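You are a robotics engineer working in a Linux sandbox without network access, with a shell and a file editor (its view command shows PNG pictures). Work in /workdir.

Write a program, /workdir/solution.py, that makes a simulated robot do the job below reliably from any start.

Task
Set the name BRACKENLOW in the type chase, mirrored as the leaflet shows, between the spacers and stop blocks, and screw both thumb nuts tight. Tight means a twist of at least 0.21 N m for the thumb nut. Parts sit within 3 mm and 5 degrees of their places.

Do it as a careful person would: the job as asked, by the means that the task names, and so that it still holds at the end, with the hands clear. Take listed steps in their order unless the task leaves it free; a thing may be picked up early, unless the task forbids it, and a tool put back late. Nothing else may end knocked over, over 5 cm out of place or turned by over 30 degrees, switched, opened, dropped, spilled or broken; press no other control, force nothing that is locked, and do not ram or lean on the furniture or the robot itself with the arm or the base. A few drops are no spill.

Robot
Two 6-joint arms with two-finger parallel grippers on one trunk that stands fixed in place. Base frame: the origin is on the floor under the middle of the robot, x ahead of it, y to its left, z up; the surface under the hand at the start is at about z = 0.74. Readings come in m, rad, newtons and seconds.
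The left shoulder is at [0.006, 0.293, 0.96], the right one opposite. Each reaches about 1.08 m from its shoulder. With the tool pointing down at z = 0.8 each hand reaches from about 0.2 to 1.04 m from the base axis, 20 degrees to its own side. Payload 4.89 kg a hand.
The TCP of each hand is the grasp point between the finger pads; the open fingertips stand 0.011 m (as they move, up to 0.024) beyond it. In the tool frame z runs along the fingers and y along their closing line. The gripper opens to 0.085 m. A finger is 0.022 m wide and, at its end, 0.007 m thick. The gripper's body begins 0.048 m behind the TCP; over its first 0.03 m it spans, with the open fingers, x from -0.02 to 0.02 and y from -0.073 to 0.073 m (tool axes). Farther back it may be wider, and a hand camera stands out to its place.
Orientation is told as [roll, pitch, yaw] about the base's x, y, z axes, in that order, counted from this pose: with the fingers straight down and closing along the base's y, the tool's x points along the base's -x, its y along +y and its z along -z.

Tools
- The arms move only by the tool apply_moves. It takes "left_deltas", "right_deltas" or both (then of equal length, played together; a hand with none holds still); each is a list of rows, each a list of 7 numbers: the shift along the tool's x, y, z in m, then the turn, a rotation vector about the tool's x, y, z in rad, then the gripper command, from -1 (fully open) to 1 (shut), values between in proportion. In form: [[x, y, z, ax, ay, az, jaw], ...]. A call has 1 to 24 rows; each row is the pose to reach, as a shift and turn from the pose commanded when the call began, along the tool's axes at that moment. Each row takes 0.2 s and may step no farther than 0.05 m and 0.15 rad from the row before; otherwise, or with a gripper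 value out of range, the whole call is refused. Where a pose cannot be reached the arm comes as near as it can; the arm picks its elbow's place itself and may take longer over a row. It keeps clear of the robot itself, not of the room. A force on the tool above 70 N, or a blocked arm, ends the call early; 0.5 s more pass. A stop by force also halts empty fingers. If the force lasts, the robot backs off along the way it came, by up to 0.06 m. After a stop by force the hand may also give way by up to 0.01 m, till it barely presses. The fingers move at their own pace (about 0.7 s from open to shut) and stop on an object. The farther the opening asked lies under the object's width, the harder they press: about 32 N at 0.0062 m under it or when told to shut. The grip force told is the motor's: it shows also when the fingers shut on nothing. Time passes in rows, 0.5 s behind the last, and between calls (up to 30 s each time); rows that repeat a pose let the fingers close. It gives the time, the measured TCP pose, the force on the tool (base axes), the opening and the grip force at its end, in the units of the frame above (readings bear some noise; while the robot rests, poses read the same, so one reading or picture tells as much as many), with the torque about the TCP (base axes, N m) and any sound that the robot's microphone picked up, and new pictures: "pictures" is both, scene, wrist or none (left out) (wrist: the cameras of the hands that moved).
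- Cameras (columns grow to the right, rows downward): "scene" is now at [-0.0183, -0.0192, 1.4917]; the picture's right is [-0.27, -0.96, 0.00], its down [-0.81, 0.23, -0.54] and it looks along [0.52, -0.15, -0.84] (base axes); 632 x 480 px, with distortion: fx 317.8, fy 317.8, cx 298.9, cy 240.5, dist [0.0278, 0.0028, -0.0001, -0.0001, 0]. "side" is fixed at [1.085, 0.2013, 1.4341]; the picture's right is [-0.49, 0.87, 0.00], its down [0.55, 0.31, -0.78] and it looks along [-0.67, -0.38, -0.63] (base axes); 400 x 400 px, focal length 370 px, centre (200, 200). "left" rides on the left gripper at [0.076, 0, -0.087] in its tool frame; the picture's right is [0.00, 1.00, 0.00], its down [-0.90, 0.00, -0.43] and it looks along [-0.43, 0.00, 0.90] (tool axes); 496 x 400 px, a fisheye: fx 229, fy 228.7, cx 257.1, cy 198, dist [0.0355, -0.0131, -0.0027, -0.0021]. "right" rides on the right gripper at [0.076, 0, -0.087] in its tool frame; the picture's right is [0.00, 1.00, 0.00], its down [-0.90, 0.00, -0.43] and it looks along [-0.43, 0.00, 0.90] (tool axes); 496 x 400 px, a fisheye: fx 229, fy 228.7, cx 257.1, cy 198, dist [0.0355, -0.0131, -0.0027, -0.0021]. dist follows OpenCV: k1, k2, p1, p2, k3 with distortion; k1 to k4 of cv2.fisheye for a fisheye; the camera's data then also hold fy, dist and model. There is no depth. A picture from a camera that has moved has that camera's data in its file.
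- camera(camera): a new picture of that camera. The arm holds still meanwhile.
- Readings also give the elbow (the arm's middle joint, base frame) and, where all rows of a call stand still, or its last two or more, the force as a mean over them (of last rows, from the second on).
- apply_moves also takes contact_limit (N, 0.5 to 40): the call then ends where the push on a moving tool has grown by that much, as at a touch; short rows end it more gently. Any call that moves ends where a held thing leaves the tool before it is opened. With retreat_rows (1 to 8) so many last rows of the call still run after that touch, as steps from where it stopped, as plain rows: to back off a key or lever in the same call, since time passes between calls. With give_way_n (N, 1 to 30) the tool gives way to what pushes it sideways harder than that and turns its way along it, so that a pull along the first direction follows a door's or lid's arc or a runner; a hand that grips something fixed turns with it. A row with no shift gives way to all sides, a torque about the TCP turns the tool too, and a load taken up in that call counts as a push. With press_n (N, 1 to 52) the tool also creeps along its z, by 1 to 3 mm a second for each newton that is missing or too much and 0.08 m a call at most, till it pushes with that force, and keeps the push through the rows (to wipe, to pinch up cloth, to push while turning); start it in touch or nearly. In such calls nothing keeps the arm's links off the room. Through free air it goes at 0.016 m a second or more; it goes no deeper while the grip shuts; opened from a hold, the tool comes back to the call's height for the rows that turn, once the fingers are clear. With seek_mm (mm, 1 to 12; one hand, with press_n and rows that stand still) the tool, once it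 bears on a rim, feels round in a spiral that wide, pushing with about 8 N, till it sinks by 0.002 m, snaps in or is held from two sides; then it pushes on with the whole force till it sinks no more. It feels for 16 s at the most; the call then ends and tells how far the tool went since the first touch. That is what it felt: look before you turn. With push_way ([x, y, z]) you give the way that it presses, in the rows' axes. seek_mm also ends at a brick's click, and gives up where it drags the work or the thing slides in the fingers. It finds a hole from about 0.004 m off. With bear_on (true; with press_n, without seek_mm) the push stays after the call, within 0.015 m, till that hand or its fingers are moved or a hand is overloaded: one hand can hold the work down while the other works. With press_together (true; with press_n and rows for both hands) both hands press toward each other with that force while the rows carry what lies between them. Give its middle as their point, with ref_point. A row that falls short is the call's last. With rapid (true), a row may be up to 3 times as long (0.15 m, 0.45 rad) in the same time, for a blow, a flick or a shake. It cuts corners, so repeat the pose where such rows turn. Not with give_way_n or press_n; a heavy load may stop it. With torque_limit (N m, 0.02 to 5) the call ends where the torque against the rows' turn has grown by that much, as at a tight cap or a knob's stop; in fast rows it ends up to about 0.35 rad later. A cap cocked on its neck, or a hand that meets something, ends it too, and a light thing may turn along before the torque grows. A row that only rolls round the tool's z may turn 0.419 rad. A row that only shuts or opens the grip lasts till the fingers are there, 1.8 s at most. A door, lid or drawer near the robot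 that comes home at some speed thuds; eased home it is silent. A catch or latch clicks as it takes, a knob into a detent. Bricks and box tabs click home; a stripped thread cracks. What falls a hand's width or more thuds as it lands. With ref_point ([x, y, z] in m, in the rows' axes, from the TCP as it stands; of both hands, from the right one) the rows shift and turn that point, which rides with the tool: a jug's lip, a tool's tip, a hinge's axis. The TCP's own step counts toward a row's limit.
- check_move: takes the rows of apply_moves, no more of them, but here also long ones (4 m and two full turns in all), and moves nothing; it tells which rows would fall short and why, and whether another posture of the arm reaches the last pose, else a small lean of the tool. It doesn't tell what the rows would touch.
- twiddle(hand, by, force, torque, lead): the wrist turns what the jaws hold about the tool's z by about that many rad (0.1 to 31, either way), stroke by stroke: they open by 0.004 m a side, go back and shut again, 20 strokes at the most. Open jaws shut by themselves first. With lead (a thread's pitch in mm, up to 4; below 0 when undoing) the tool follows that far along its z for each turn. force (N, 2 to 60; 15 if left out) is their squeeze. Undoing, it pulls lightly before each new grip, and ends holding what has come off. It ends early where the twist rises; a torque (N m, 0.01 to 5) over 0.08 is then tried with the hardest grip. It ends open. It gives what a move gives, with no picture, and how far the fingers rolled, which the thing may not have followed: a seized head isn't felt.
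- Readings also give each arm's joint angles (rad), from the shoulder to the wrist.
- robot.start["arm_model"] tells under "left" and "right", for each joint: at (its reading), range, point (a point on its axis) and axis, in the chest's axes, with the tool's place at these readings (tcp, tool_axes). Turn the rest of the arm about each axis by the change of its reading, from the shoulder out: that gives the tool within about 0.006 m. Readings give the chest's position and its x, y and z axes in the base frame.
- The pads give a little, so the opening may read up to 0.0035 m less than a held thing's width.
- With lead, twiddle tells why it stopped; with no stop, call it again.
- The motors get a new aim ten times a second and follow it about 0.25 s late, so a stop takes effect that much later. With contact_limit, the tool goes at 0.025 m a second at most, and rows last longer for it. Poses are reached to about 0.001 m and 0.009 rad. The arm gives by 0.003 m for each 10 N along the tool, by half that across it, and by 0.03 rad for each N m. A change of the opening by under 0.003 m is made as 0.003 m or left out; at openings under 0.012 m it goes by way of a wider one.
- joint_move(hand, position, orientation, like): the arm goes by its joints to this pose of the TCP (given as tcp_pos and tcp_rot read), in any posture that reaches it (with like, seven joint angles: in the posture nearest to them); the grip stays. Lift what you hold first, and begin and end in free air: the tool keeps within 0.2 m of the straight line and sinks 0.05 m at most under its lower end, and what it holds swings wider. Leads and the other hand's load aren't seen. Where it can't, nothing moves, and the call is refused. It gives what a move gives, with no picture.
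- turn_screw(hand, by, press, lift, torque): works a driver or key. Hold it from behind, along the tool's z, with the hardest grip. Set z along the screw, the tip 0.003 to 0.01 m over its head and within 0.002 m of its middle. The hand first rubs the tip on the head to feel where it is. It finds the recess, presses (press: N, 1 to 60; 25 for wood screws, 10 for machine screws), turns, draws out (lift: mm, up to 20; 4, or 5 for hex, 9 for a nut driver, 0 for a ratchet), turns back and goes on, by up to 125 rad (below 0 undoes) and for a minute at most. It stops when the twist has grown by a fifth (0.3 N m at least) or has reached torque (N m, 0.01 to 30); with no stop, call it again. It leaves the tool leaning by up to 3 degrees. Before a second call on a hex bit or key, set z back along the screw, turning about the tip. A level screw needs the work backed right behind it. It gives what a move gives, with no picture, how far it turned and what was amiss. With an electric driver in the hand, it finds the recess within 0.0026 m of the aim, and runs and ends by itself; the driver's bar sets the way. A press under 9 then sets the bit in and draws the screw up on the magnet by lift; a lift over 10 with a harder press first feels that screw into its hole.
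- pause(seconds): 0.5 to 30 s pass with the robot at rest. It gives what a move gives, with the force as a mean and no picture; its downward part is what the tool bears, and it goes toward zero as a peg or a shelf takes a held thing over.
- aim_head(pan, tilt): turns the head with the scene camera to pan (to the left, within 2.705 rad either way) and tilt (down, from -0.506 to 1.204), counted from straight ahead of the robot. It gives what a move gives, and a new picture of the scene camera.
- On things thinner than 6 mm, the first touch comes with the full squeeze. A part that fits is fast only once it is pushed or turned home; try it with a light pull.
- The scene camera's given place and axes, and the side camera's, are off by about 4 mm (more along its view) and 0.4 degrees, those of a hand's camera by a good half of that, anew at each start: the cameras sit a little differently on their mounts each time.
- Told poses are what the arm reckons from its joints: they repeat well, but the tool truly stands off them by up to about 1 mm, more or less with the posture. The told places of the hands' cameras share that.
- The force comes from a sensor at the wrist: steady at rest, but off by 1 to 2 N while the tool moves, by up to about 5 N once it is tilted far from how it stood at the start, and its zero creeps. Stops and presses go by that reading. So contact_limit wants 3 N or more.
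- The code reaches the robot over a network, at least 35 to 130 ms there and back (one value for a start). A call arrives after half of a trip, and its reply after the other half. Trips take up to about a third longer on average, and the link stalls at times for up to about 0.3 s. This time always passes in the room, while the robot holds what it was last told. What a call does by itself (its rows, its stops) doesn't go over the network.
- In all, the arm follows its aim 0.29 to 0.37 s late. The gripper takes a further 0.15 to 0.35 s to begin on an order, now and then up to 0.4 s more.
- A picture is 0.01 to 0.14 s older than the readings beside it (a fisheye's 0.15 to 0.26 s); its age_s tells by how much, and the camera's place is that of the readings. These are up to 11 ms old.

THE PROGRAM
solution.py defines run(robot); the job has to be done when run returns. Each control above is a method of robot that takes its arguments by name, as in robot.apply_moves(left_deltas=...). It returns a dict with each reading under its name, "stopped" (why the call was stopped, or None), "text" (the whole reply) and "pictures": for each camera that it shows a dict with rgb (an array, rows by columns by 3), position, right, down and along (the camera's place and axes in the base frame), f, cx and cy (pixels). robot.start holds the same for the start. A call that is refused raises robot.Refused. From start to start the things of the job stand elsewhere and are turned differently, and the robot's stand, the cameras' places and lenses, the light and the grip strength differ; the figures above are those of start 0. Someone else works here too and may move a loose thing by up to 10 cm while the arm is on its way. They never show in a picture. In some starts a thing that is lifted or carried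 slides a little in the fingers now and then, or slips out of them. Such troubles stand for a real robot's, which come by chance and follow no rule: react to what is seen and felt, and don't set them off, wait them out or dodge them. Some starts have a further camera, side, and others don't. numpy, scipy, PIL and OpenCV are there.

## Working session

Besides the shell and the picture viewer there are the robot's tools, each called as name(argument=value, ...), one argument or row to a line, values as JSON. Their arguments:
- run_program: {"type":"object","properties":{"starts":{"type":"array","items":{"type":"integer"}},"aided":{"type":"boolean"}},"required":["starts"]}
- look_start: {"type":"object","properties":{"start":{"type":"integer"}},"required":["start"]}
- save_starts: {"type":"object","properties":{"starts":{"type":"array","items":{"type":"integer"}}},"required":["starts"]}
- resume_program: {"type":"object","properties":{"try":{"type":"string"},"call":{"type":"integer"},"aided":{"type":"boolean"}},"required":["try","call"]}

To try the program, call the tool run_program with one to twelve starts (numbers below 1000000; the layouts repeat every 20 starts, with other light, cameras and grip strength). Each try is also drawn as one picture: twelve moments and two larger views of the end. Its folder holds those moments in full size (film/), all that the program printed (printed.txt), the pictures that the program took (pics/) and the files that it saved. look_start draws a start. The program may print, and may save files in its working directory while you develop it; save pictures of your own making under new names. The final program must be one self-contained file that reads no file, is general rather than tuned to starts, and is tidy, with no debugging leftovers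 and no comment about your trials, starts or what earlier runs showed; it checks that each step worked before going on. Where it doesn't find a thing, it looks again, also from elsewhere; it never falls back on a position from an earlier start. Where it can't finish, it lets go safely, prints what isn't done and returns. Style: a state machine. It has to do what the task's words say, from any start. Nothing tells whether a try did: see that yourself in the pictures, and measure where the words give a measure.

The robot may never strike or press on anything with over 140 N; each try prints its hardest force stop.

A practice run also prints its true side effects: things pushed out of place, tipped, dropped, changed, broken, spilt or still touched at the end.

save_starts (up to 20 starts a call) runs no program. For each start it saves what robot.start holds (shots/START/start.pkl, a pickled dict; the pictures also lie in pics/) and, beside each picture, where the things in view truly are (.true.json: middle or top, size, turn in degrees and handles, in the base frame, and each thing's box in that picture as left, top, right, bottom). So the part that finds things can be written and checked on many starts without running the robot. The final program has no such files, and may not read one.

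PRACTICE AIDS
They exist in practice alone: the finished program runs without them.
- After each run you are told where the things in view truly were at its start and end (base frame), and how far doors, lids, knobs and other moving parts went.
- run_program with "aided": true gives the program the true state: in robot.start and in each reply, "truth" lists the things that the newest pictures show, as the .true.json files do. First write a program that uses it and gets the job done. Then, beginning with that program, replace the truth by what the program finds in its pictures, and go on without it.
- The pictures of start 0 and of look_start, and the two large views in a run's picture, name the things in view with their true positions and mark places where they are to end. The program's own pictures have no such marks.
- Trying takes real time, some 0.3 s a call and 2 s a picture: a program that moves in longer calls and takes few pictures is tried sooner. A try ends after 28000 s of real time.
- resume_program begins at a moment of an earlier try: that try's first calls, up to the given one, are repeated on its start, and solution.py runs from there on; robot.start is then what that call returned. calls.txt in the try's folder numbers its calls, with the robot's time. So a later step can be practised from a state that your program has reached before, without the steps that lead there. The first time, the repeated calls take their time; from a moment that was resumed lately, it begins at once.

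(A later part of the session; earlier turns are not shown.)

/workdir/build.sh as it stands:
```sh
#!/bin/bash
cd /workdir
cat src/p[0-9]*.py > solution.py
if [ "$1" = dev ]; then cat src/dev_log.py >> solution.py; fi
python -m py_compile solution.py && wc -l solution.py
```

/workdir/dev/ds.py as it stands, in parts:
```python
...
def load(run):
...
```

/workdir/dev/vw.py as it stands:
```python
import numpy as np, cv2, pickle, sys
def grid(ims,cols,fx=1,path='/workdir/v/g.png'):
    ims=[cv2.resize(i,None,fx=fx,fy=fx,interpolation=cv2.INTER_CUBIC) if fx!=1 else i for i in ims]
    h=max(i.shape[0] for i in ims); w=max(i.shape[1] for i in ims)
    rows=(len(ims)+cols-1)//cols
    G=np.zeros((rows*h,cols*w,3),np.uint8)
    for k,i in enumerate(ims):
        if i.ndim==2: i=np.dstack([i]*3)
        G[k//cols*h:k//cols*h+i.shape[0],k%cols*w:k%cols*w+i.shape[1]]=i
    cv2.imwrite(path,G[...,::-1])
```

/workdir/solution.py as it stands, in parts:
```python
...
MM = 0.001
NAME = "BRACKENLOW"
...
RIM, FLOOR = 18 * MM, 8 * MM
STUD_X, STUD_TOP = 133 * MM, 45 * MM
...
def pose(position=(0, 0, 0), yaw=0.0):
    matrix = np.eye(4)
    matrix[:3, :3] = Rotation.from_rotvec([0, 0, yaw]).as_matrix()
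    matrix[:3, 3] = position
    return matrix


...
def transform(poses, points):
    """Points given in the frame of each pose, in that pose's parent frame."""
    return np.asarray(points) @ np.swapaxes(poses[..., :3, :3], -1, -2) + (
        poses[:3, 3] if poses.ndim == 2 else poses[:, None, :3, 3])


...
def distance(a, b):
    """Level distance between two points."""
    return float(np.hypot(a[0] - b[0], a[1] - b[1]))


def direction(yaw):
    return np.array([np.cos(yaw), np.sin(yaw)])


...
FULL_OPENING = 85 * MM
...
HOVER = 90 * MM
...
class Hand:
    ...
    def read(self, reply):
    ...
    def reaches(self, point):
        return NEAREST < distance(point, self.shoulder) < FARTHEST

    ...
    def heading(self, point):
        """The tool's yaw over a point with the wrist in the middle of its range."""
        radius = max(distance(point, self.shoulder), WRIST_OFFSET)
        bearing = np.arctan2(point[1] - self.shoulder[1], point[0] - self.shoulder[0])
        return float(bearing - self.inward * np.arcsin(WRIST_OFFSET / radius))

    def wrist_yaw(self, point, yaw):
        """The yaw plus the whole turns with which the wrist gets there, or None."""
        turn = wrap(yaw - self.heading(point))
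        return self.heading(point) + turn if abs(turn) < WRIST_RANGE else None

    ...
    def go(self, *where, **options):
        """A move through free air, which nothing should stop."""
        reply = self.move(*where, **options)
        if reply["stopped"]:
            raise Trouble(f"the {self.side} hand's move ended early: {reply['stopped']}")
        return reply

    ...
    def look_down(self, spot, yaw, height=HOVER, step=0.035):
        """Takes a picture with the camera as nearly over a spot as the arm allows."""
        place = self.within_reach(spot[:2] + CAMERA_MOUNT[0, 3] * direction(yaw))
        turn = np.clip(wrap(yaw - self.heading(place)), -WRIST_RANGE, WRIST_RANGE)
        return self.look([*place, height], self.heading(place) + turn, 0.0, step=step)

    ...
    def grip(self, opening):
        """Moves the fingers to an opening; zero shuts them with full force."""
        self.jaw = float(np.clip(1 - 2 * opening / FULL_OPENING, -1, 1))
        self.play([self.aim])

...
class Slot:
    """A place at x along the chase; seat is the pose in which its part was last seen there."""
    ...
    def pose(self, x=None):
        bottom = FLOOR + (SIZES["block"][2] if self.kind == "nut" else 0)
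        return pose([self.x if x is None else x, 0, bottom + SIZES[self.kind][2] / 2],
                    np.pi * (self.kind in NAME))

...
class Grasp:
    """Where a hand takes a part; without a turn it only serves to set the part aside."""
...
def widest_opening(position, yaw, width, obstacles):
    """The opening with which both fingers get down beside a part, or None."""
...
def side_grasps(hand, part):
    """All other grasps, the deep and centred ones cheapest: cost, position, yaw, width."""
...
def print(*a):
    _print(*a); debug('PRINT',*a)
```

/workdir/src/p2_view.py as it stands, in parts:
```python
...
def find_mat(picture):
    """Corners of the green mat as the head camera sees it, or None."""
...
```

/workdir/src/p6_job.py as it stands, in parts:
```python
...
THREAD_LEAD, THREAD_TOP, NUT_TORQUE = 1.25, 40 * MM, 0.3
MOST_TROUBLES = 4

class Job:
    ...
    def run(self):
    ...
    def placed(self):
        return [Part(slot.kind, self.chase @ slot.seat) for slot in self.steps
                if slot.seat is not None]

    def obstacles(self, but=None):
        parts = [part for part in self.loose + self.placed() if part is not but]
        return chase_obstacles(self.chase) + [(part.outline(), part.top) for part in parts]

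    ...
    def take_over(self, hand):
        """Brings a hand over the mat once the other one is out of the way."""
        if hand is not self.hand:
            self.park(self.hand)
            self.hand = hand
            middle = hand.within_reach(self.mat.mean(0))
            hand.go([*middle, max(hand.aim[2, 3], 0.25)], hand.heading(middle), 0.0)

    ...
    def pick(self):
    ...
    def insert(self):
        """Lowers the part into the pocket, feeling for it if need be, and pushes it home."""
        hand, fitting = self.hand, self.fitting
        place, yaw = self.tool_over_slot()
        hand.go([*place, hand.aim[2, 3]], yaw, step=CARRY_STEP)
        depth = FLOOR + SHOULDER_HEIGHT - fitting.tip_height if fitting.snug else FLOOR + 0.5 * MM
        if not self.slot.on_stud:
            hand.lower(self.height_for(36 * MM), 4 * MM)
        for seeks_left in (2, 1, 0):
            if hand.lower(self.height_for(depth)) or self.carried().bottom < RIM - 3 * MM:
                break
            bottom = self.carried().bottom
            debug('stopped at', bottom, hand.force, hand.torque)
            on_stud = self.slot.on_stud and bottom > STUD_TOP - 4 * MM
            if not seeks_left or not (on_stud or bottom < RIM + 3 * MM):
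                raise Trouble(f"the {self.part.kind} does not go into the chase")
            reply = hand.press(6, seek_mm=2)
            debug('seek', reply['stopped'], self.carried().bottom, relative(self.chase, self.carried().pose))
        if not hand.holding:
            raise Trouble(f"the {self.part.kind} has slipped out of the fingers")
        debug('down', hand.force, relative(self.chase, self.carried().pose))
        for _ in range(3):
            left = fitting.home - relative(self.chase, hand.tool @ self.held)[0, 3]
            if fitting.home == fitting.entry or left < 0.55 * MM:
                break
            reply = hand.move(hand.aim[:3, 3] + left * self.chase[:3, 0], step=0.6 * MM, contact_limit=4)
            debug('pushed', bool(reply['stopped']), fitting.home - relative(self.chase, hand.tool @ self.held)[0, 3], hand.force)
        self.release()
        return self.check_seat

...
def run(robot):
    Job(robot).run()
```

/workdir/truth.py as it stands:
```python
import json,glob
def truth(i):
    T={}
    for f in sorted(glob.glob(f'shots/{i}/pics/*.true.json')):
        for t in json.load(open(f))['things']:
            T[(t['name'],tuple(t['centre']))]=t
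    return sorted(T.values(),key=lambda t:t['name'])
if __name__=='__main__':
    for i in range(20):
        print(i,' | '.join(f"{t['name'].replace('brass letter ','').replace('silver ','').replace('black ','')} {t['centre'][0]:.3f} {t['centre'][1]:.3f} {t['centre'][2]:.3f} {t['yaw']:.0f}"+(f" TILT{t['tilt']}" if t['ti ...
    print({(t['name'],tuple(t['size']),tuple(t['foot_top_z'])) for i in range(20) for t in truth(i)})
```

View /workdir/v/g.png

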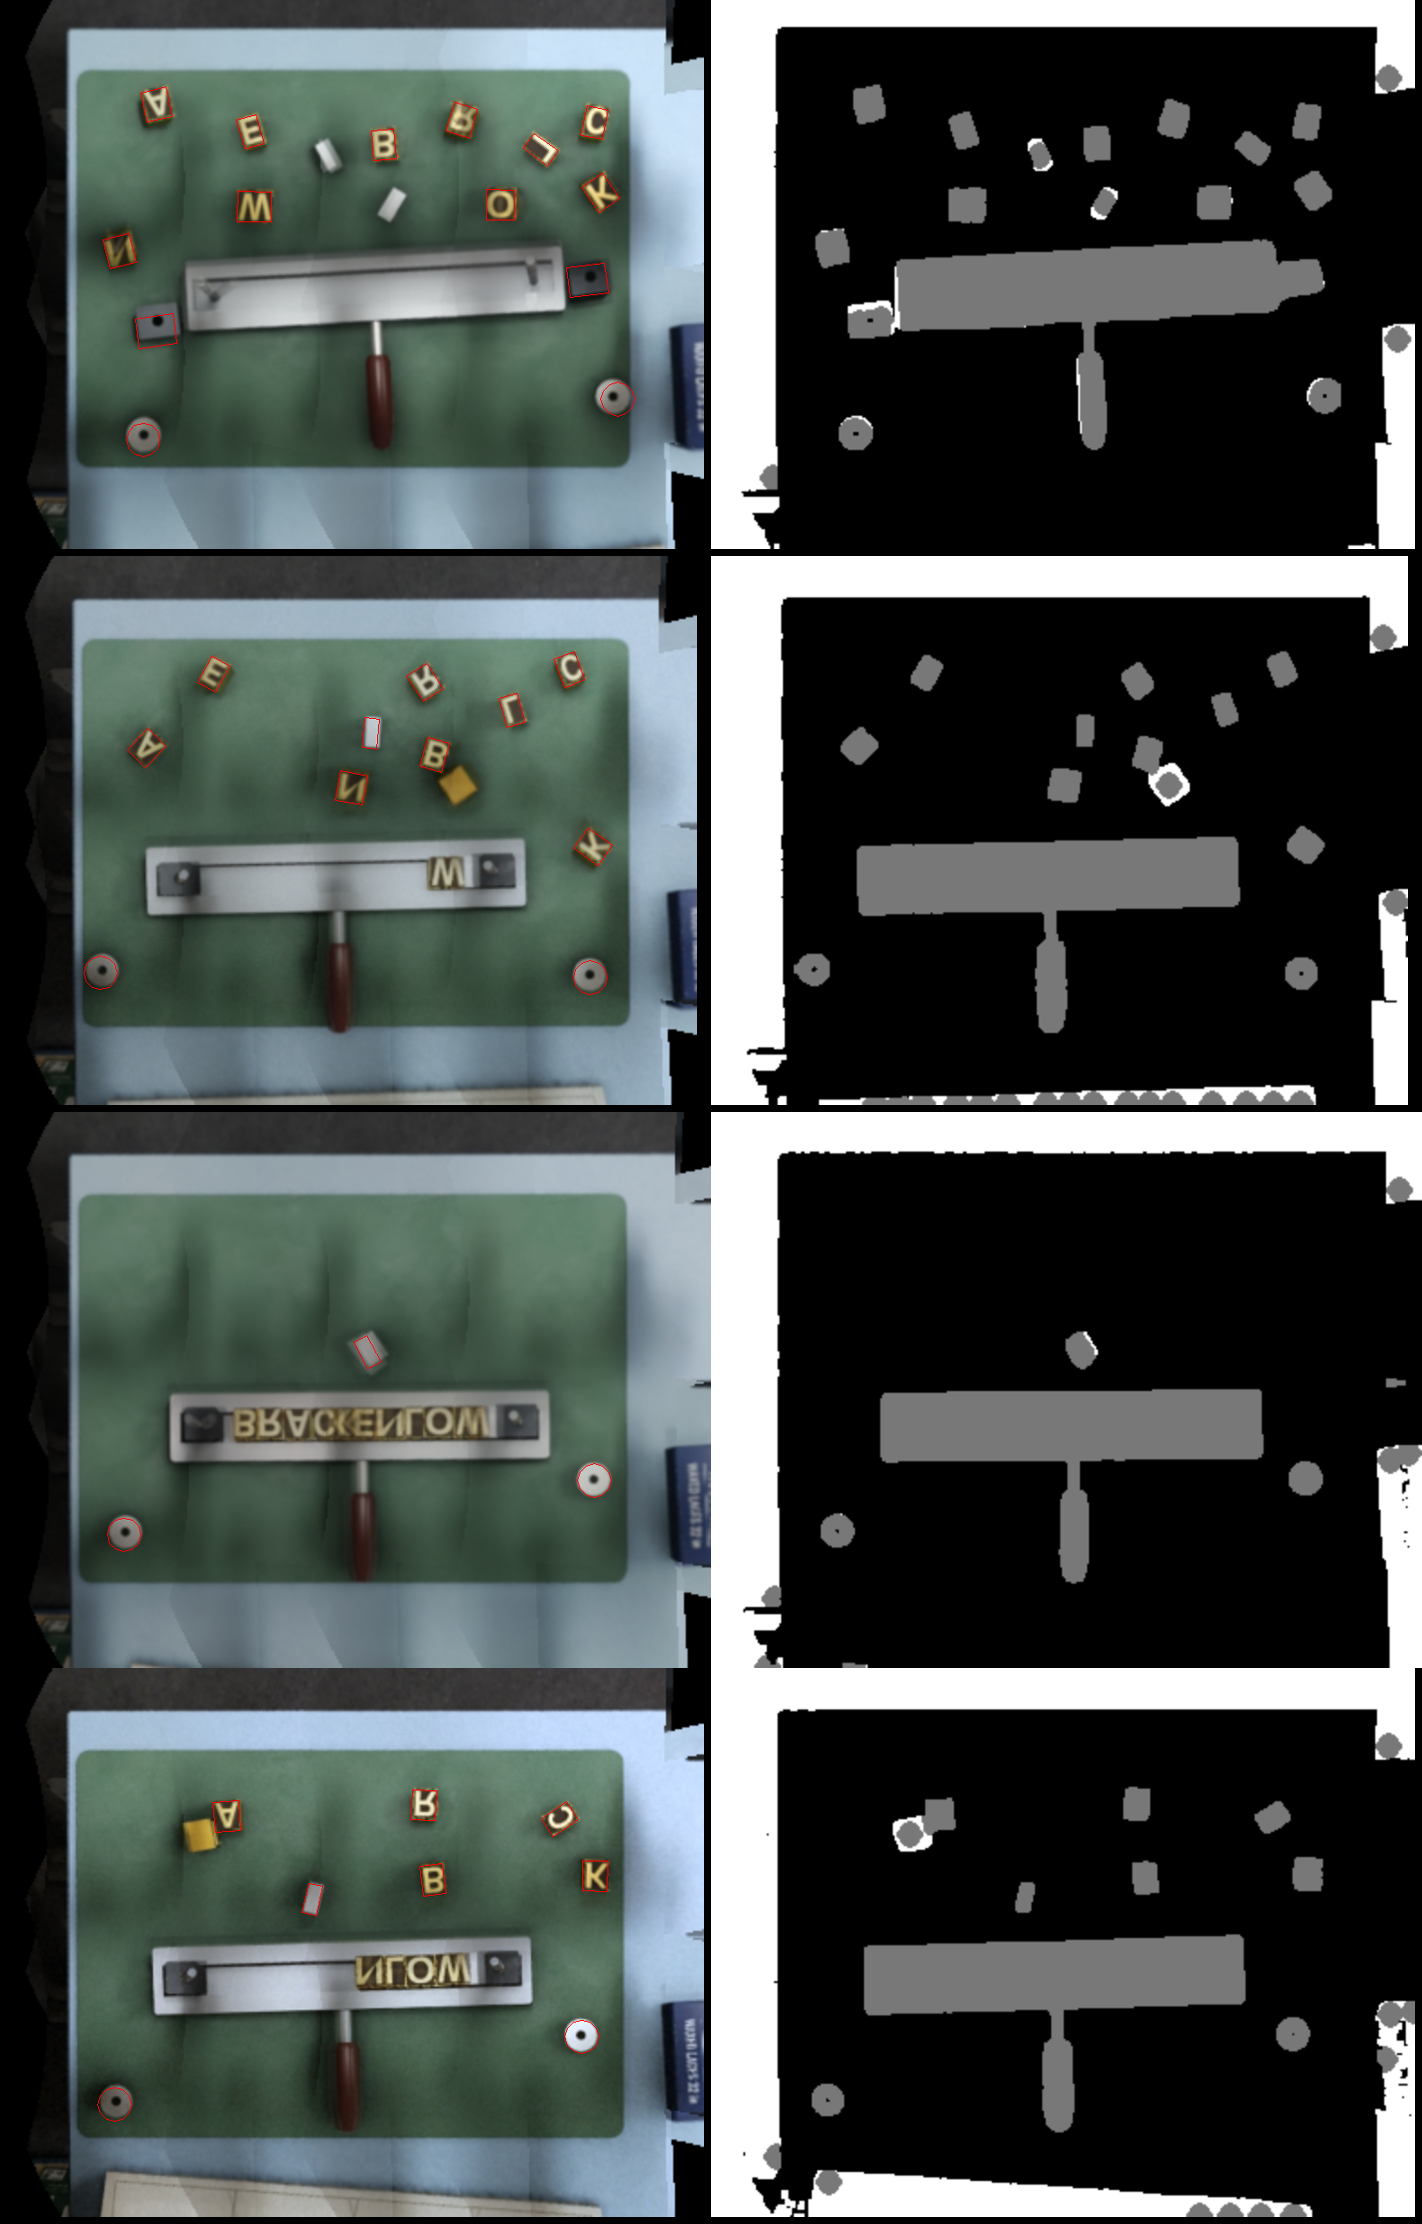

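```bash
cd /workdir
cat > dev/collect.py <<'E'

class Collect(Job):
    def __init__(s, robot):
        super().__init__(robot)
        s.rng = np.random.default_rng(int(robot.start['right_tcp_pos'][0]*1e4+robot.start['left_tcp_pos'][1]*1e4) % 1000)
        s.K = int(s.rng.choice([0, 0, 3, 5, 7])); s.spots = []; s.cases = []
        s.steps = [s.line[0], *s.line[1:-1], s.line[-1]]; s.line[-1].seat = None
    def choose(s):
        done = sum(slot.seat is not None for slot in s.steps[:-1])
        if done < s.K:
            s.line[-1].seat = s.line[-1].pose()
            try: return super().choose()
            finally: s.line[-1].seat = None
        return s.drop
    def drop(s):
        hand, rng = s.hand, s.rng
        s.take_over(s.right); hand = s.hand
        n = len(s.spots)
        if n >= 7: return None
        s.slot = Slot('A', 0.0)
        w = np.array([1 if p.kind in NAME else 1.5 for p in s.loose]) * [hand.reaches(p.position) and all(distance(p.position, q) > 0.06 for q in s.spots) for p in s.loose]
        if not w.sum(): return None
        part = s.loose[rng.choice(len(w), p=w / w.sum())]
        best = None
        for cost, position, yaw, width in sorted(side_grasps(hand, part), key=lambda o: o[0]):
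            opening = np.isfinite(cost) and widest_opening(position, yaw, width, s.obstacles(part))
            if opening: best = Grasp(hand, position, hand.wrist_yaw(position, yaw), width, opening, True); break
        if best is None: s.loose.remove(part); return s.drop
        s.part, s.grasp = part, best
        for _ in range(200):
            if n < 4: spot = transform(s.chase, [[0.1, -0.1, 0.033, -0.033][n] + rng.uniform(-.01, .01), rng.uniform(-0.032, 0.036), 0])[:2]
            else: spot = np.array([rng.uniform(0.3, 0.62), rng.uniform(s.chase[1, 3] + 0.07, s.mat[:, 1].max() - 0.04)])
            if hand.reaches(spot) and all(distance(spot, q) > (0.05 if n < 4 else 0.08) for q in s.spots): break
        s.spots.append(spot)
        try:
            s.pick()
            hand.go([*spot, hand.aim[2, 3] + 0.004], hand.heading(spot) + rng.uniform(-2, 2), rng.uniform(-0.3, 0.6) * (n >= 4), step=0.02)
        except Trouble as t:
            print(t); spot = hand.position[:2].copy()
            if part in s.loose: s.loose.remove(part)
        hand.grip(FULL_OPENING)
        hand.go([*hand.aim[:2, 3], HOVER + 0.01], lean=0.0)
        first = len(s.robot.log)
        for turn in (-1, 0, 1):
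            yaw = hand.heading(spot) + turn * np.pi / 3
            for side in ((1, -1) if turn else (-1, 1)):
                hand.look_down(spot + side * 0.09 * direction(yaw + np.pi / 2) - 0.01 * direction(yaw), yaw)
        hand.look_down(spot, yaw)
        s.cases.append(dict(kind=part.kind, spot=spot, calls=(first, len(s.robot.log)), chase=s.chase, known=[(p.kind, p.pose) for p in s.loose + s.placed()]))
        _pickle.dump(s.cases, open('cases.pkl', 'wb'))
        return s.drop
def _run(robot):
    Collect(robot).run()
E
python - <<'E'
def sub(path, old, new):
    s=open(path).read(); assert s.count(old)==1,(path,old,s.count(old)); open(path,'w').write(s.replace(old,new))
sub('/workdir/src/p6_job.py','''            on_stud = self.slot.on_stud and bottom > STUD_TOP - 4 * MM
            if not seeks_left or not (on_stud or bottom < RIM + 3 * MM):''','''            if not seeks_left or not (self.slot.on_stud or bottom < RIM + 3 * MM):''')
sub('/workdir/src/p6_job.py','MOST_TROUBLES = 4','MOST_TROUBLES = 6')
E
./build.sh dev && cat dev/collect.py >> solution.py
```

```text
1293 solution.py
```

run_program(
  starts=[0,3,6,8,10,11,13,15,16,17],
  aided=true,
)

```text
start 0: the program ran to its end; ended at 327 s after 139 calls; force stops 0; side effects: none; picture: runs/014_start0/film.png
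truly, at the start (base frame, m): type chase middle [0.445, -0.237, 0.765], turned 178.0 degrees; brass letter w middle [0.426, -0.037, 0.755], turned 154.0 degrees; brass letter o middle [0.576, -0.088, 0.755], turned 174.0 degrees; brass letter l middle [0.552, -0.031, 0.755], turned -164.0 degrees; brass letter n middle [0.38, -0.037, 0.755], turned -180.0 degrees; brass letter e middle [0.374, -0.095, 0.755], turned 160.0 degrees; brass letter k middle [0.64, -0.188, 0.755], turned -153.0 degrees; brass letter c middle [0.645, -0.039, 0.755], turned 157.0 degrees; brass letter a middle [0.3, -0.039, 0.755], turned 158.0 degrees; brass letter r middle [0.493, -0.045, 0.755], turned 14.0 degrees; brass letter b middle [0.52, -0.115, 0.755], turned -179.0 degrees; silver spacer middle [0.485, -0.122, 0.753], turned -2.0 degrees; black stop block middle [0.514, -0.287, 0.755], turned 173.0 degrees; silver spacer middle [0.43, -0.091, 0.753], turned 55.0 degrees; black stop block middle [0.351, -0.249, 0.755], turned -162.0 degrees; thumb nut middle [0.64, -0.276, 0.75], turned 161.0 degrees
truly, at the end (base frame, m): type chase middle [0.445, -0.237, 0.765], turned 178.0 degrees; brass letter w middle [0.426, -0.037, 0.755], turned 154.0 degrees; brass letter o middle [0.576, -0.087, 0.755], turned 174.0 degrees; brass letter l middle [0.551, -0.026, 0.755], turned -152.0 degrees; brass letter n middle [0.401, -0.101, 0.756], turned -45.0 degrees; brass letter e middle [0.546, -0.103, 0.756], turned 139.0 degrees; brass letter k middle [0.555, -0.055, 0.755], turned -88.0 degrees; brass letter c middle [0.387, -0.178, 0.765], turned -92.0 degrees; brass letter a middle [0.461, -0.092, 0.756], turned 45.0 degrees; brass letter r middle [0.265, -0.05, 0.753], turned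 146.0 degrees; brass letter b middle [0.519, -0.114, 0.755], turned -177.0 degrees; silver spacer middle [0.486, -0.122, 0.753], turned -3.0 degrees; black stop block middle [0.454, -0.063, 0.756], turned -138.0 degrees; silver spacer middle [0.429, -0.091, 0.753], turned 52.0 degrees; black stop block middle [0.351, -0.249, 0.755], turned -162.0 degrees; thumb nut middle [0.64, -0.276, 0.75], turned 161.0 degrees
the right hand's move ended early: stopped in row 19 (right hand): the held thing left the tool; the commanded pose is now the measured one
cpu 10.6

start 3: the program ran to its end; ended at 323 s after 136 calls; force stops 0; side effects: none; picture: runs/014_start3/film.png
truly, at the start (base frame, m): type chase middle [0.441, -0.338, 0.765], turned 179.0 degrees; brass letter w middle [0.361, -0.206, 0.755], turned -144.0 degrees; brass letter o middle [0.578, -0.19, 0.755], turned -155.0 degrees; brass letter l middle [0.577, -0.143, 0.755], turned -176.0 degrees; brass letter n middle [0.362, -0.131, 0.755], turned 171.0 degrees; brass letter e middle [0.315, -0.19, 0.755], turned -177.0 degrees; brass letter k middle [0.635, -0.266, 0.755], turned -154.0 degrees; brass letter c middle [0.62, -0.145, 0.755], turned -178.0 degrees; brass letter a middle [0.264, -0.187, 0.755], turned 170.0 degrees; brass letter r middle [0.526, -0.131, 0.755], turned -38.0 degrees; brass letter b middle [0.535, -0.224, 0.755], turned -176.0 degrees; silver spacer middle [0.494, -0.196, 0.753], turned 98.0 degrees; black stop block middle [0.512, -0.345, 0.755], turned -150.0 degrees; silver spacer middle [0.45, -0.205, 0.753], turned -166.0 degrees; black stop block middle [0.393, -0.33, 0.755], turned 150.0 degrees; thumb nut middle [0.652, -0.34, 0.75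], turned 131.0 degrees
truly, at the end (base frame, m): type chase middle [0.441, -0.338, 0.765], turned 179.0 degrees; brass letter w middle [0.336, -0.264, 0.773], turned 164.0 degrees; brass letter o middle [0.547, -0.346, 0.756], turned -154.0 degrees; brass letter l middle [0.458, -0.284, 0.766], turned -168.0 degrees; brass letter n middle [0.362, -0.131, 0.755], turned 171.0 degrees; brass letter e middle [0.315, -0.19, 0.755], turned -177.0 degrees; brass letter k middle [0.638, -0.212, 0.755], turned -151.0 degrees; brass letter c middle [0.557, -0.222, 0.756], turned -88.0 degrees; brass letter a middle [0.264, -0.187, 0.755], turned 170.0 degrees; brass letter r middle [0.41, -0.363, 0.756], turned -56.0 degrees; brass letter b middle [0.514, -0.227, 0.752], turned 6.0 degrees; silver spacer middle [0.494, -0.196, 0.753], turned 98.0 degrees; black stop block middle [0.511, -0.345, 0.755], turned -152.0 degrees; silver spacer middle [0.5, -0.166, 0.749], turned 91.0 degrees; black stop block middle [0.391, -0.331, 0.755], turned 148.0 degrees; thumb nut middle [0.652, -0.34, 0.75], turned 131.0 degrees
the fingers did not close on the K
cpu 12.8

start 6: the program ran to its end; ended at 356 s after 156 calls; force stops 0; side effects: none; picture: runs/014_start6/film.png
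truly, at the start (base frame, m): type chase middle [0.445, -0.285, 0.765], turned 180.0 degrees; brass letter w middle [0.365, -0.158, 0.755], turned -173.0 degrees; brass letter o middle [0.638, -0.272, 0.755], turned 168.0 degrees; brass letter l middle [0.571, -0.103, 0.755], turned 174.0 degrees; brass letter n middle [0.356, -0.102, 0.755], turned -69.0 degrees; brass letter e middle [0.259, -0.161, 0.755], turned 179.0 degrees; brass letter k middle [0.645, -0.21, 0.755], turned -167.0 degrees; brass letter c middle [0.637, -0.127, 0.755], turned -172.0 degrees; brass letter a middle [0.286, -0.073, 0.755], turned 167.0 degrees; brass letter r middle [0.598, -0.146, 0.755], turned -167.0 degrees; brass letter b middle [0.512, -0.124, 0.755], turned 147.0 degrees; silver spacer middle [0.463, -0.144, 0.753], turned -178.0 degrees; black stop block middle [0.529, -0.342, 0.755], turned -148.0 degrees; silver spacer middle [0.417, -0.111, 0.753], turned 179.0 degrees; black stop block middle [0.333, -0.325, 0.755], turned 161.0 degrees; thumb nut middle [0.635, -0.327, 0.75], turned -178.0 degrees
truly, at the end (base frame, m): type chase middle [0.445, -0.285, 0.765], turned 180.0 degrees; brass letter w middle [0.365, -0.158, 0.755], turned -173.0 degrees; brass letter o middle [0.638, -0.272, 0.755], turned 168.0 degrees; brass letter l middle [0.45, -0.232, 0.763], turned -90.0 degrees; brass letter n middle [0.356, -0.102, 0.755], turned -69.0 degrees; brass letter e middle [0.42, -0.132, 0.755], turned -124.0 degrees; brass letter k middle [0.645, -0.21, 0.755], turned -167.0 degrees; brass letter c middle [0.333, -0.23, 0.767], turned -174.0 degrees; brass letter a middle [0.421, -0.233, 0.767], turned 178.0 degrees; brass letter r middle [0.601, -0.145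, 0.755], turned 179.0 degrees; brass letter b middle [0.575, -0.133, 0.756], turned 96.0 degrees; silver spacer middle [0.463, -0.144, 0.753], turned -178.0 degrees; black stop block middle [0.311, -0.092, 0.755], turned -149.0 degrees; silver spacer middle [0.516, -0.231, 0.757], turned 89.0 degrees; black stop block middle [0.333, -0.325, 0.755], turned 161.0 degrees; thumb nut middle [0.635, -0.327, 0.75], turned -178.0 degrees
survey: the mat is not where it should be felt
cpu 13.0

start 8: the program ran to its end; ended at 441 s after 192 calls; force stops 0; side effects: none; picture: runs/014_start8/film.png
truly, at the start (base frame, m): type chase middle [0.445, -0.348, 0.765], turned -180.0 degrees; brass letter w middle [0.444, -0.163, 0.755], turned 160.0 degrees; brass letter o middle [0.575, -0.228, 0.755], turned 165.0 degrees; brass letter l middle [0.557, -0.145, 0.755], turned -169.0 degrees; brass letter n middle [0.353, -0.142, 0.755], turned 152.0 degrees; brass letter e middle [0.291, -0.18, 0.755], turned 160.0 degrees; brass letter k middle [0.643, -0.204, 0.755], turned -153.0 degrees; brass letter c middle [0.631, -0.133, 0.755], turned 170.0 degrees; brass letter a middle [0.255, -0.266, 0.755], turned 93.0 degrees; brass letter r middle [0.502, -0.136, 0.755], turned 172.0 degrees; brass letter b middle [0.51, -0.195, 0.755], turned 161.0 degrees; silver spacer middle [0.379, -0.197, 0.753], turned 169.0 degrees; black stop block middle [0.573, -0.343, 0.755], turned -165.0 degrees; silver spacer middle [0.336, -0.228, 0.753], turned -164.0 degrees; black stop block middle [0.337, -0.371, 0.755], turned -147.0 degrees; thumb nut middle [0.634, -0.323, 0.75], turned 172.0 degrees
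truly, at the end (base frame, m): type chase middle [0.445, -0.348, 0.765], turned -180.0 degrees; brass letter w middle [0.536, -0.294, 0.763], turned 180.0 degrees; brass letter o middle [0.31, -0.197, 0.756], turned 103.0 degrees; brass letter l middle [0.379, -0.23, 0.751], turned 154.0 degrees; brass letter n middle [0.311, -0.247, 0.754], turned -48.0 degrees; brass letter e middle [0.271, -0.17, 0.751], turned -27.0 degrees; brass letter k middle [0.643, -0.204, 0.755], turned -153.0 degrees; brass letter c middle [0.5, -0.417, 0.755], turned -167.0 degrees; brass letter a middle [0.255, -0.266, 0.755], turned 93.0 degrees; brass letter r middle [0.437, -0.143, 0.755], turned 161.0 degrees; brass letter b middle [0.336, -0.149, 0.752], turned 22.0 degrees; silver spacer middle [0.556, -0.295, 0.761], turned 180.0 degrees; black stop block middle [0.578, -0.295, 0.763], turned 180.0 degrees; silver spacer middle [0.351, -0.223, 0.749], turned -162.0 degrees; black stop block middle [0.337, -0.371, 0.755], turned -147.0 degrees; thumb nut middle [0.634, -0.323, 0.75], turned 172.0 degrees
the fingers did not close on the spacer
the fingers did not close on the R
cpu 10.9

start 10: the program ran to its end; ended at 328 s after 138 calls; force stops 0; side effects: none; picture: runs/014_start10/film.png
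truly, at the start (base frame, m): type chase middle [0.445, -0.248, 0.765], turned -180.0 degrees; brass letter w middle [0.365, -0.088, 0.755], turned -165.0 degrees; brass letter o middle [0.582, -0.112, 0.755], turned 146.0 degrees; brass letter l middle [0.615, -0.033, 0.755], turned -154.0 degrees; brass letter n middle [0.416, -0.041, 0.755], turned -34.0 degrees; brass letter e middle [0.287, -0.091, 0.755], turned 80.0 degrees; brass letter k middle [0.647, -0.134, 0.755], turned -169.0 degrees; brass letter c middle [0.514, -0.06, 0.755], turned 156.0 degrees; brass letter a middle [0.352, -0.037, 0.755], turned 104.0 degrees; brass letter r middle [0.464, -0.048, 0.755], turned -166.0 degrees; brass letter b middle [0.521, -0.13, 0.755], turned -167.0 degrees; silver spacer middle [0.457, -0.123, 0.753], turned 174.0 degrees; black stop block middle [0.535, -0.248, 0.755], turned -159.0 degrees; silver spacer middle [0.395, -0.137, 0.753], turned -161.0 degrees; black stop block middle [0.253, -0.169, 0.755], turned -159.0 degrees; thumb nut middle [0.637, -0.246, 0.75], turned -178.0 degrees
truly, at the end (base frame, m): 
the fingers did not close on the N
cpu 10.8

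start 11: the program ran to its end; ended at 330 s after 138 calls; force stops 0; side effects: none; picture: runs/014_start11/film.png
truly, at the start (base frame, m): type chase middle [0.445, -0.248, 0.765], turned 180.0 degrees; brass letter w middle [0.382, -0.115, 0.755], turned -158.0 degrees; brass letter o middle [0.642, -0.176, 0.755], turned -159.0 degrees; brass letter l middle [0.621, -0.068, 0.755], turned 73.0 degrees; brass letter n middle [0.424, -0.039, 0.755], turned -170.0 degrees; brass letter e middle [0.323, -0.111, 0.755], turned 169.0 degrees; brass letter k middle [0.577, -0.136, 0.755], turned 168.0 degrees; brass letter c middle [0.638, -0.12, 0.755], turned -166.0 degrees; brass letter a middle [0.264, -0.09, 0.755], turned -154.0 degrees; brass letter r middle [0.522, -0.051, 0.755], turned 176.0 degrees; brass letter b middle [0.528, -0.116, 0.755], turned -177.0 degrees; silver spacer middle [0.473, -0.061, 0.753], turned -169.0 degrees; black stop block middle [0.546, -0.259, 0.755], turned -166.0 degrees; silver spacer middle [0.464, -0.135, 0.753], turned 165.0 degrees; black stop block middle [0.266, -0.173, 0.755], turned 148.0 degrees; thumb nut middle [0.639, -0.287, 0.75], turned 153.0 degrees
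truly, at the end (base frame, m): type chase middle [0.445, -0.248, 0.765], turned 180.0 degrees; brass letter w middle [0.387, -0.117, 0.755], turned -144.0 degrees; brass letter o middle [0.642, -0.176, 0.755], turned -159.0 degrees; brass letter l middle [0.348, -0.148, 0.751], turned 49.0 degrees; brass letter n middle [0.353, -0.217, 0.773], turned -156.0 degrees; brass letter e middle [0.323, -0.111, 0.755], turned 169.0 degrees; brass letter k middle [0.475, -0.211, 0.773], turned 111.0 degrees; brass letter c middle [0.638, -0.12, 0.755], turned -166.0 degrees; brass letter a middle [0.264, -0.09, 0.755], turned -154.0 degrees; brass letter r middle [0.61, -0.089, 0.756], turned -157.0 degrees; brass letter b middle [0.416, -0.244, 0.756], turned 170.0 degrees; silver spacer middle [0.473, -0.061, 0.753], turned -169.0 degrees; black stop block middle [0.546, -0.259, 0.755], turned -166.0 degrees; silver spacer middle [0.462, -0.121, 0.753], turned -76.0 degrees; black stop block middle [0.266, -0.173, 0.755], turned 148.0 degrees; thumb nut middle [0.589, -0.271, 0.75], turned 158.0 degrees
the fingers did not close on the nut
cpu 8.9

start 13: the program ran to its end; ended at 325 s after 138 calls; force stops 0; side effects: none; picture: runs/014_start13/film.png
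truly, at the start (base frame, m): type chase middle [0.453, -0.249, 0.765], turned 180.0 degrees; brass letter w middle [0.379, -0.108, 0.755], turned -174.0 degrees; brass letter o middle [0.571, -0.115, 0.755], turned 137.0 degrees; brass letter l middle [0.627, -0.086, 0.755], turned 148.0 degrees; brass letter n middle [0.433, -0.041, 0.755], turned -157.0 degrees; brass letter e middle [0.305, -0.094, 0.755], turned -160.0 degrees; brass letter k middle [0.643, -0.159, 0.755], turned -45.0 degrees; brass letter c middle [0.631, -0.027, 0.755], turned 168.0 degrees; brass letter a middle [0.364, -0.042, 0.755], turned 176.0 degrees; brass letter r middle [0.49, -0.061, 0.755], turned -175.0 degrees; brass letter b middle [0.504, -0.104, 0.755], turned 169.0 degrees; silver spacer middle [0.453, -0.101, 0.753], turned -175.0 degrees; black stop block middle [0.562, -0.263, 0.755], turned 176.0 degrees; silver spacer middle [0.419, -0.098, 0.753], turned 173.0 degrees; black stop block middle [0.408, -0.254, 0.755], turned 152.0 degrees; thumb nut middle [0.646, -0.265, 0.75], turned 177.0 degrees
truly, at the end (base frame, m): type chase middle [0.453, -0.249, 0.765], turned 180.0 degrees; brass letter w middle [0.379, -0.106, 0.755], turned -177.0 degrees; brass letter o middle [0.571, -0.115, 0.755], turned 137.0 degrees; brass letter l middle [0.329, -0.02, 0.751], turned 118.0 degrees; brass letter n middle [0.433, -0.041, 0.755], turned -157.0 degrees; brass letter e middle [0.305, -0.094, 0.755], turned -160.0 degrees; brass letter k middle [0.552, -0.18, 0.773], turned -51.0 degrees; brass letter c middle [0.379, -0.133, 0.755], turned -160.0 degrees; brass letter a middle [0.364, -0.042, 0.755], turned 176.0 degrees; brass letter r middle [0.49, -0.061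, 0.755], turned -175.0 degrees; brass letter b middle [0.504, -0.104, 0.755], turned 169.0 degrees; silver spacer middle [0.426, -0.153, 0.749], turned -102.0 degrees; black stop block middle [0.551, -0.069, 0.759], turned -85.0 degrees; silver spacer middle [0.44, -0.066, 0.756], turned -120.0 degrees; black stop block middle [0.408, -0.254, 0.755], turned 152.0 degrees; thumb nut middle [0.487, -0.216, 0.768], turned 142.0 degrees
cpu 9.7

start 15: the program ran to its end; ended at 120 s after 64 calls; force stops 1, the hardest at 84 N; side effects: none; picture: runs/014_start15/film.png
truly, at the start (base frame, m): type chase middle [0.445, -0.248, 0.765], turned -180.0 degrees; brass letter w middle [0.447, -0.032, 0.755], turned -152.0 degrees; brass letter o middle [0.584, -0.104, 0.755], turned 170.0 degrees; brass letter l middle [0.578, -0.037, 0.755], turned -160.0 degrees; brass letter n middle [0.353, -0.096, 0.755], turned -123.0 degrees; brass letter e middle [0.303, -0.137, 0.755], turned -177.0 degrees; brass letter k middle [0.643, -0.139, 0.755], turned -151.0 degrees; brass letter c middle [0.635, -0.04, 0.755], turned 157.0 degrees; brass letter a middle [0.257, -0.136, 0.755], turned -155.0 degrees; brass letter r middle [0.515, -0.024, 0.755], turned 178.0 degrees; brass letter b middle [0.513, -0.095, 0.755], turned -163.0 degrees; silver spacer middle [0.472, -0.078, 0.753], turned -167.0 degrees; black stop block middle [0.508, -0.281, 0.755], turned 155.0 degrees; silver spacer middle [0.404, -0.083, 0.753], turned -169.0 degrees; black stop block middle [0.262, -0.238, 0.755], turned -164.0 degrees; thumb nut middle [0.637, -0.284, 0.75], turned 176.0 degrees
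truly, at the end (base frame, m): type chase middle [0.445, -0.248, 0.765], turned -180.0 degrees; brass letter w middle [0.447, -0.032, 0.755], turned -152.0 degrees; brass letter o middle [0.584, -0.104, 0.755], turned 170.0 degrees; brass letter l middle [0.578, -0.037, 0.755], turned -160.0 degrees; brass letter n middle [0.353, -0.096, 0.755], turned -123.0 degrees; brass letter e middle [0.303, -0.137, 0.755], turned -177.0 degrees; brass letter k middle [0.643, -0.139, 0.755], turned -151.0 degrees; brass letter c middle [0.635, -0.04, 0.755], turned 157.0 degrees; brass letter a middle [0.257, -0.136, 0.755], turned -155.0 degrees; brass letter r middle [0.515, -0.024, 0.755], turned 178.0 degrees; brass letter b middle [0.513, -0.095, 0.755], turned -163.0 degrees; silver spacer middle [0.472, -0.078, 0.753], turned -167.0 degrees; black stop block middle [0.508, -0.281, 0.755], turned 155.0 degrees; silver spacer middle [0.404, -0.083, 0.753], turned -169.0 degrees; black stop block middle [0.262, -0.238, 0.755], turned -164.0 degrees; thumb nut middle [0.637, -0.284, 0.75], turned 176.0 degrees
survey: the right hand's move ended early: stopped in row 5 (right hand): the force on the tool passed its limit at 84 N (the readings are from after the stop); the commanded pose is now the measured one
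survey: the chase is not to be seen
survey: the chase is not to be seen
survey: the chase is not to be seen
survey: the chase is not to be seen
survey: the chase is not to be seen
Not done: block, spacer, W, O, L, N, E, K, C, A, R, B, spacer, block
cpu 2.2

start 16: the program ran to its end; ended at 553 s after 244 calls; force stops 0; side effects: none; picture: runs/014_start16/film.png
truly, at the start (base frame, m): type chase middle [0.445, -0.248, 0.765], turned -180.0 degrees; brass letter w middle [0.449, -0.065, 0.755], turned -164.0 degrees; brass letter o middle [0.57, -0.127, 0.755], turned -174.0 degrees; brass letter l middle [0.583, -0.04, 0.755], turned -164.0 degrees; brass letter n middle [0.4, -0.033, 0.755], turned -161.0 degrees; brass letter e middle [0.326, -0.087, 0.755], turned -97.0 degrees; brass letter k middle [0.62, -0.136, 0.755], turned 157.0 degrees; brass letter c middle [0.625, -0.049, 0.755], turned -166.0 degrees; brass letter a middle [0.249, -0.105, 0.755], turned -151.0 degrees; brass letter r middle [0.5, -0.028, 0.755], turned 178.0 degrees; brass letter b middle [0.544, -0.066, 0.755], turned 167.0 degrees; silver spacer middle [0.364, -0.102, 0.753], turned -180.0 degrees; black stop block middle [0.545, -0.261, 0.755], turned -150.0 degrees; silver spacer middle [0.467, -0.121, 0.753], turned 179.0 degrees; black stop block middle [0.269, -0.204, 0.755], turned -164.0 degrees; thumb nut middle [0.642, -0.263, 0.75], turned 31.0 degrees
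truly, at the end (base frame, m): type chase middle [0.445, -0.248, 0.765], turned -180.0 degrees; brass letter w middle [0.536, -0.194, 0.763], turned -180.0 degrees; brass letter o middle [0.51, -0.195, 0.763], turned 180.0 degrees; brass letter l middle [0.491, -0.195, 0.763], turned 180.0 degrees; brass letter n middle [0.471, -0.194, 0.763], turned 180.0 degrees; brass letter e middle [0.451, -0.195, 0.763], turned -180.0 degrees; brass letter k middle [0.335, -0.118, 0.755], turned -79.0 degrees; brass letter c middle [0.625, -0.049, 0.755], turned -166.0 degrees; brass letter a middle [0.66, -0.074, 0.755], turned 32.0 degrees; brass letter r middle [0.428, -0.056, 0.755], turned 124.0 degrees; brass letter b middle [0.548, -0.12, 0.755], turned -173.0 degrees; silver spacer middle [0.428, -0.148, 0.756], turned 0.0 degrees; black stop block middle [0.578, -0.195, 0.763], turned -180.0 degrees; silver spacer middle [0.556, -0.194, 0.761], turned -180.0 degrees; black stop block middle [0.461, -0.114, 0.759], turned 174.0 degrees; thumb nut middle [0.474, -0.195, 0.782], turned 56.0 degrees
the right hand's move ended early: stopped in row 6 (right hand): the held thing left the tool; the commanded pose is now the measured one
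cpu 13.3

start 17: the program ran to its end; ended at 521 s after 247 calls; force stops 0; side effects: none; picture: runs/014_start17/film.png
truly, at the start (base frame, m): type chase middle [0.448, -0.246, 0.765], turned -180.0 degrees; brass letter w middle [0.364, -0.116, 0.755], turned 180.0 degrees; brass letter o middle [0.579, -0.075, 0.755], turned 177.0 degrees; brass letter l middle [0.612, -0.021, 0.755], turned 109.0 degrees; brass letter n middle [0.359, -0.063, 0.755], turned -162.0 degrees; brass letter e middle [0.247, -0.126, 0.755], turned -162.0 degrees; brass letter k middle [0.585, -0.123, 0.755], turned 177.0 degrees; brass letter c middle [0.636, -0.065, 0.755], turned -170.0 degrees; brass letter a middle [0.406, -0.03, 0.755], turned -173.0 degrees; brass letter r middle [0.485, -0.055, 0.755], turned 171.0 degrees; brass letter b middle [0.504, -0.132, 0.755], turned -173.0 degrees; silver spacer middle [0.463, -0.121, 0.753], turned 172.0 degrees; black stop block middle [0.641, -0.223, 0.755], turned -164.0 degrees; silver spacer middle [0.426, -0.104, 0.753], turned -167.0 degrees; black stop block middle [0.268, -0.224, 0.755], turned 136.0 degrees; thumb nut middle [0.642, -0.276, 0.75], turned -161.0 degrees
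truly, at the end (base frame, m): 
cpu 12.1
```

```bash
cd /workdir && python - <<'E'
exec(open('/workdir/dev/ds.py').read())
log,H,views=load('014_start15')
print(find_mat(log[0]['reply']['pictures']['scene']))
for i in range(0,22):
    e=log[i]; r=e['reply']; print(i,{k:(v if 'deltas' not in k else len(v)) for k,v in e['kw'].items()},r['right_tcp_pos'],r['right_ft_force'],r['left_tcp_pos'],(r.get('stopped') or '')[:60])
ims=[log[0]['reply']['pictures']['scene']['rgb']]+[v.raw for v in views[:5]]
grid(ims,3)
E
```

```text
[[ 0.21799999 -0.31999999]
 [ 0.68199998 -0.31999999]
 [ 0.68199998  0.02000001]
 [ 0.21799999  0.02000001]]
0 {} [0.5621, -0.545, 0.9909] [0.0, 0.0, 0.0] [0.5559, 0.0735, 1.038] 
1 {'left_deltas': 5} [0.5619, -0.5451, 0.9909] [0.0, -0.1, 0.1] [0.5556, 0.0734, 1.1008] 
2 {'left_deltas': 8} [0.562, -0.5451, 0.9908] [-0.1, 0.0, -0.2] [0.4998, 0.3297, 1.0999] 
3 {'right_deltas': 12} [0.4504, -0.1497, 0.9912] [-0.2, -0.2, -0.1] [0.5002, 0.3306, 1.1001] 
4 {'right_deltas': 1} [0.4504, -0.1498, 0.9912] [-0.3, -0.2, 0.1] [0.5004, 0.3304, 1.1001] 
5 {'right_deltas': 1} [0.4504, -0.1498, 0.9912] [-0.2, 0.0, -0.2] [0.5004, 0.3304, 1.1001] 
6 {'right_deltas': 12, 'pictures': 'wrist'} [0.6877, -0.2203, 0.8429] [-0.3, 0.3, 0.2] [0.5004, 0.3304, 1.1001] 
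7 {'right_deltas': 7, 'pictures': 'wrist'} [0.5733, -0.2201, 0.8433] [0.4, -0.2, 0.1] [0.5004, 0.3304, 1.1001] 
8 {'right_deltas': 7, 'pictures': 'wrist'} [0.5034, -0.2241, 0.8547] [5.0, -1.6, -1.0] [0.5004, 0.3305, 1.1] stopped in row 5 (right hand): the force on the tool passed 
9 {'right_deltas': 1} [0.5048, -0.2235, 0.8546] [0.2, -0.1, 0.1] [0.5004, 0.3304, 1.1001] 
10 {'right_deltas': 1} [0.505, -0.2235, 0.8545] [0.1, 0.0, -0.3] [0.5004, 0.3304, 1.1001] 
11 {'right_deltas': 1} [0.5053, -0.2234, 0.8545] [-0.2, 0.0, 0.3] [0.5004, 0.3304, 1.1] 
12 {'right_deltas': 9, 'pictures': 'wrist'} [0.689, -0.2225, 0.8424] [-1.4, 0.0, -0.2] [0.5004, 0.3305, 1.1001] 
13 {'right_deltas': 7, 'pictures': 'wrist'} [0.5734, -0.2202, 0.8427] [-0.2, 0.1, -0.2] [0.5003, 0.3304, 1.1001] 
14 {'right_deltas': 7, 'pictures': 'wrist'} [0.4589, -0.2183, 0.8427] [-0.2, -0.2, 0.1] [0.5003, 0.3304, 1.1001] 
15 {'right_deltas': 7, 'pictures': 'wrist'} [0.344, -0.2175, 0.8433] [-0.1, 0.5, -0.1] [0.5003, 0.3303, 1.1001] 
16 {'right_deltas': 8, 'pictures': 'wrist'} [0.346, -0.0677, 0.8435] [-0.5, -0.5, 0.2] [0.5004, 0.3304, 1.1001] 
17 {'right_deltas': 7, 'pictures': 'wrist'} [0.46, -0.0696, 0.843] [-0.4, 0.1, -0.3] [0.5004, 0.3305, 1.1001] 
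18 {'right_deltas': 7, 'pictures': 'wrist'} [0.5739, -0.0717, 0.8428] [0.1, 0.0, -0.2] [0.5004, 0.3305, 1.1001] 
19 {'right_deltas': 7, 'pictures': 'wrist'} [0.6885, -0.0728, 0.8419] [-0.6, 0.0, 0.1] [0.5004, 0.3305, 1.1001] 
20 {'right_deltas': 1} [0.6885, -0.0728, 0.842] [-0.6, 0.1, -0.2] [0.5004, 0.3305, 1.1001] 
21 {'right_deltas': 1} [0.6885, -0.0728, 0.842] [-0.4, 0.0, 0.2] [0.5004, 0.3305, 1.1001] 
```

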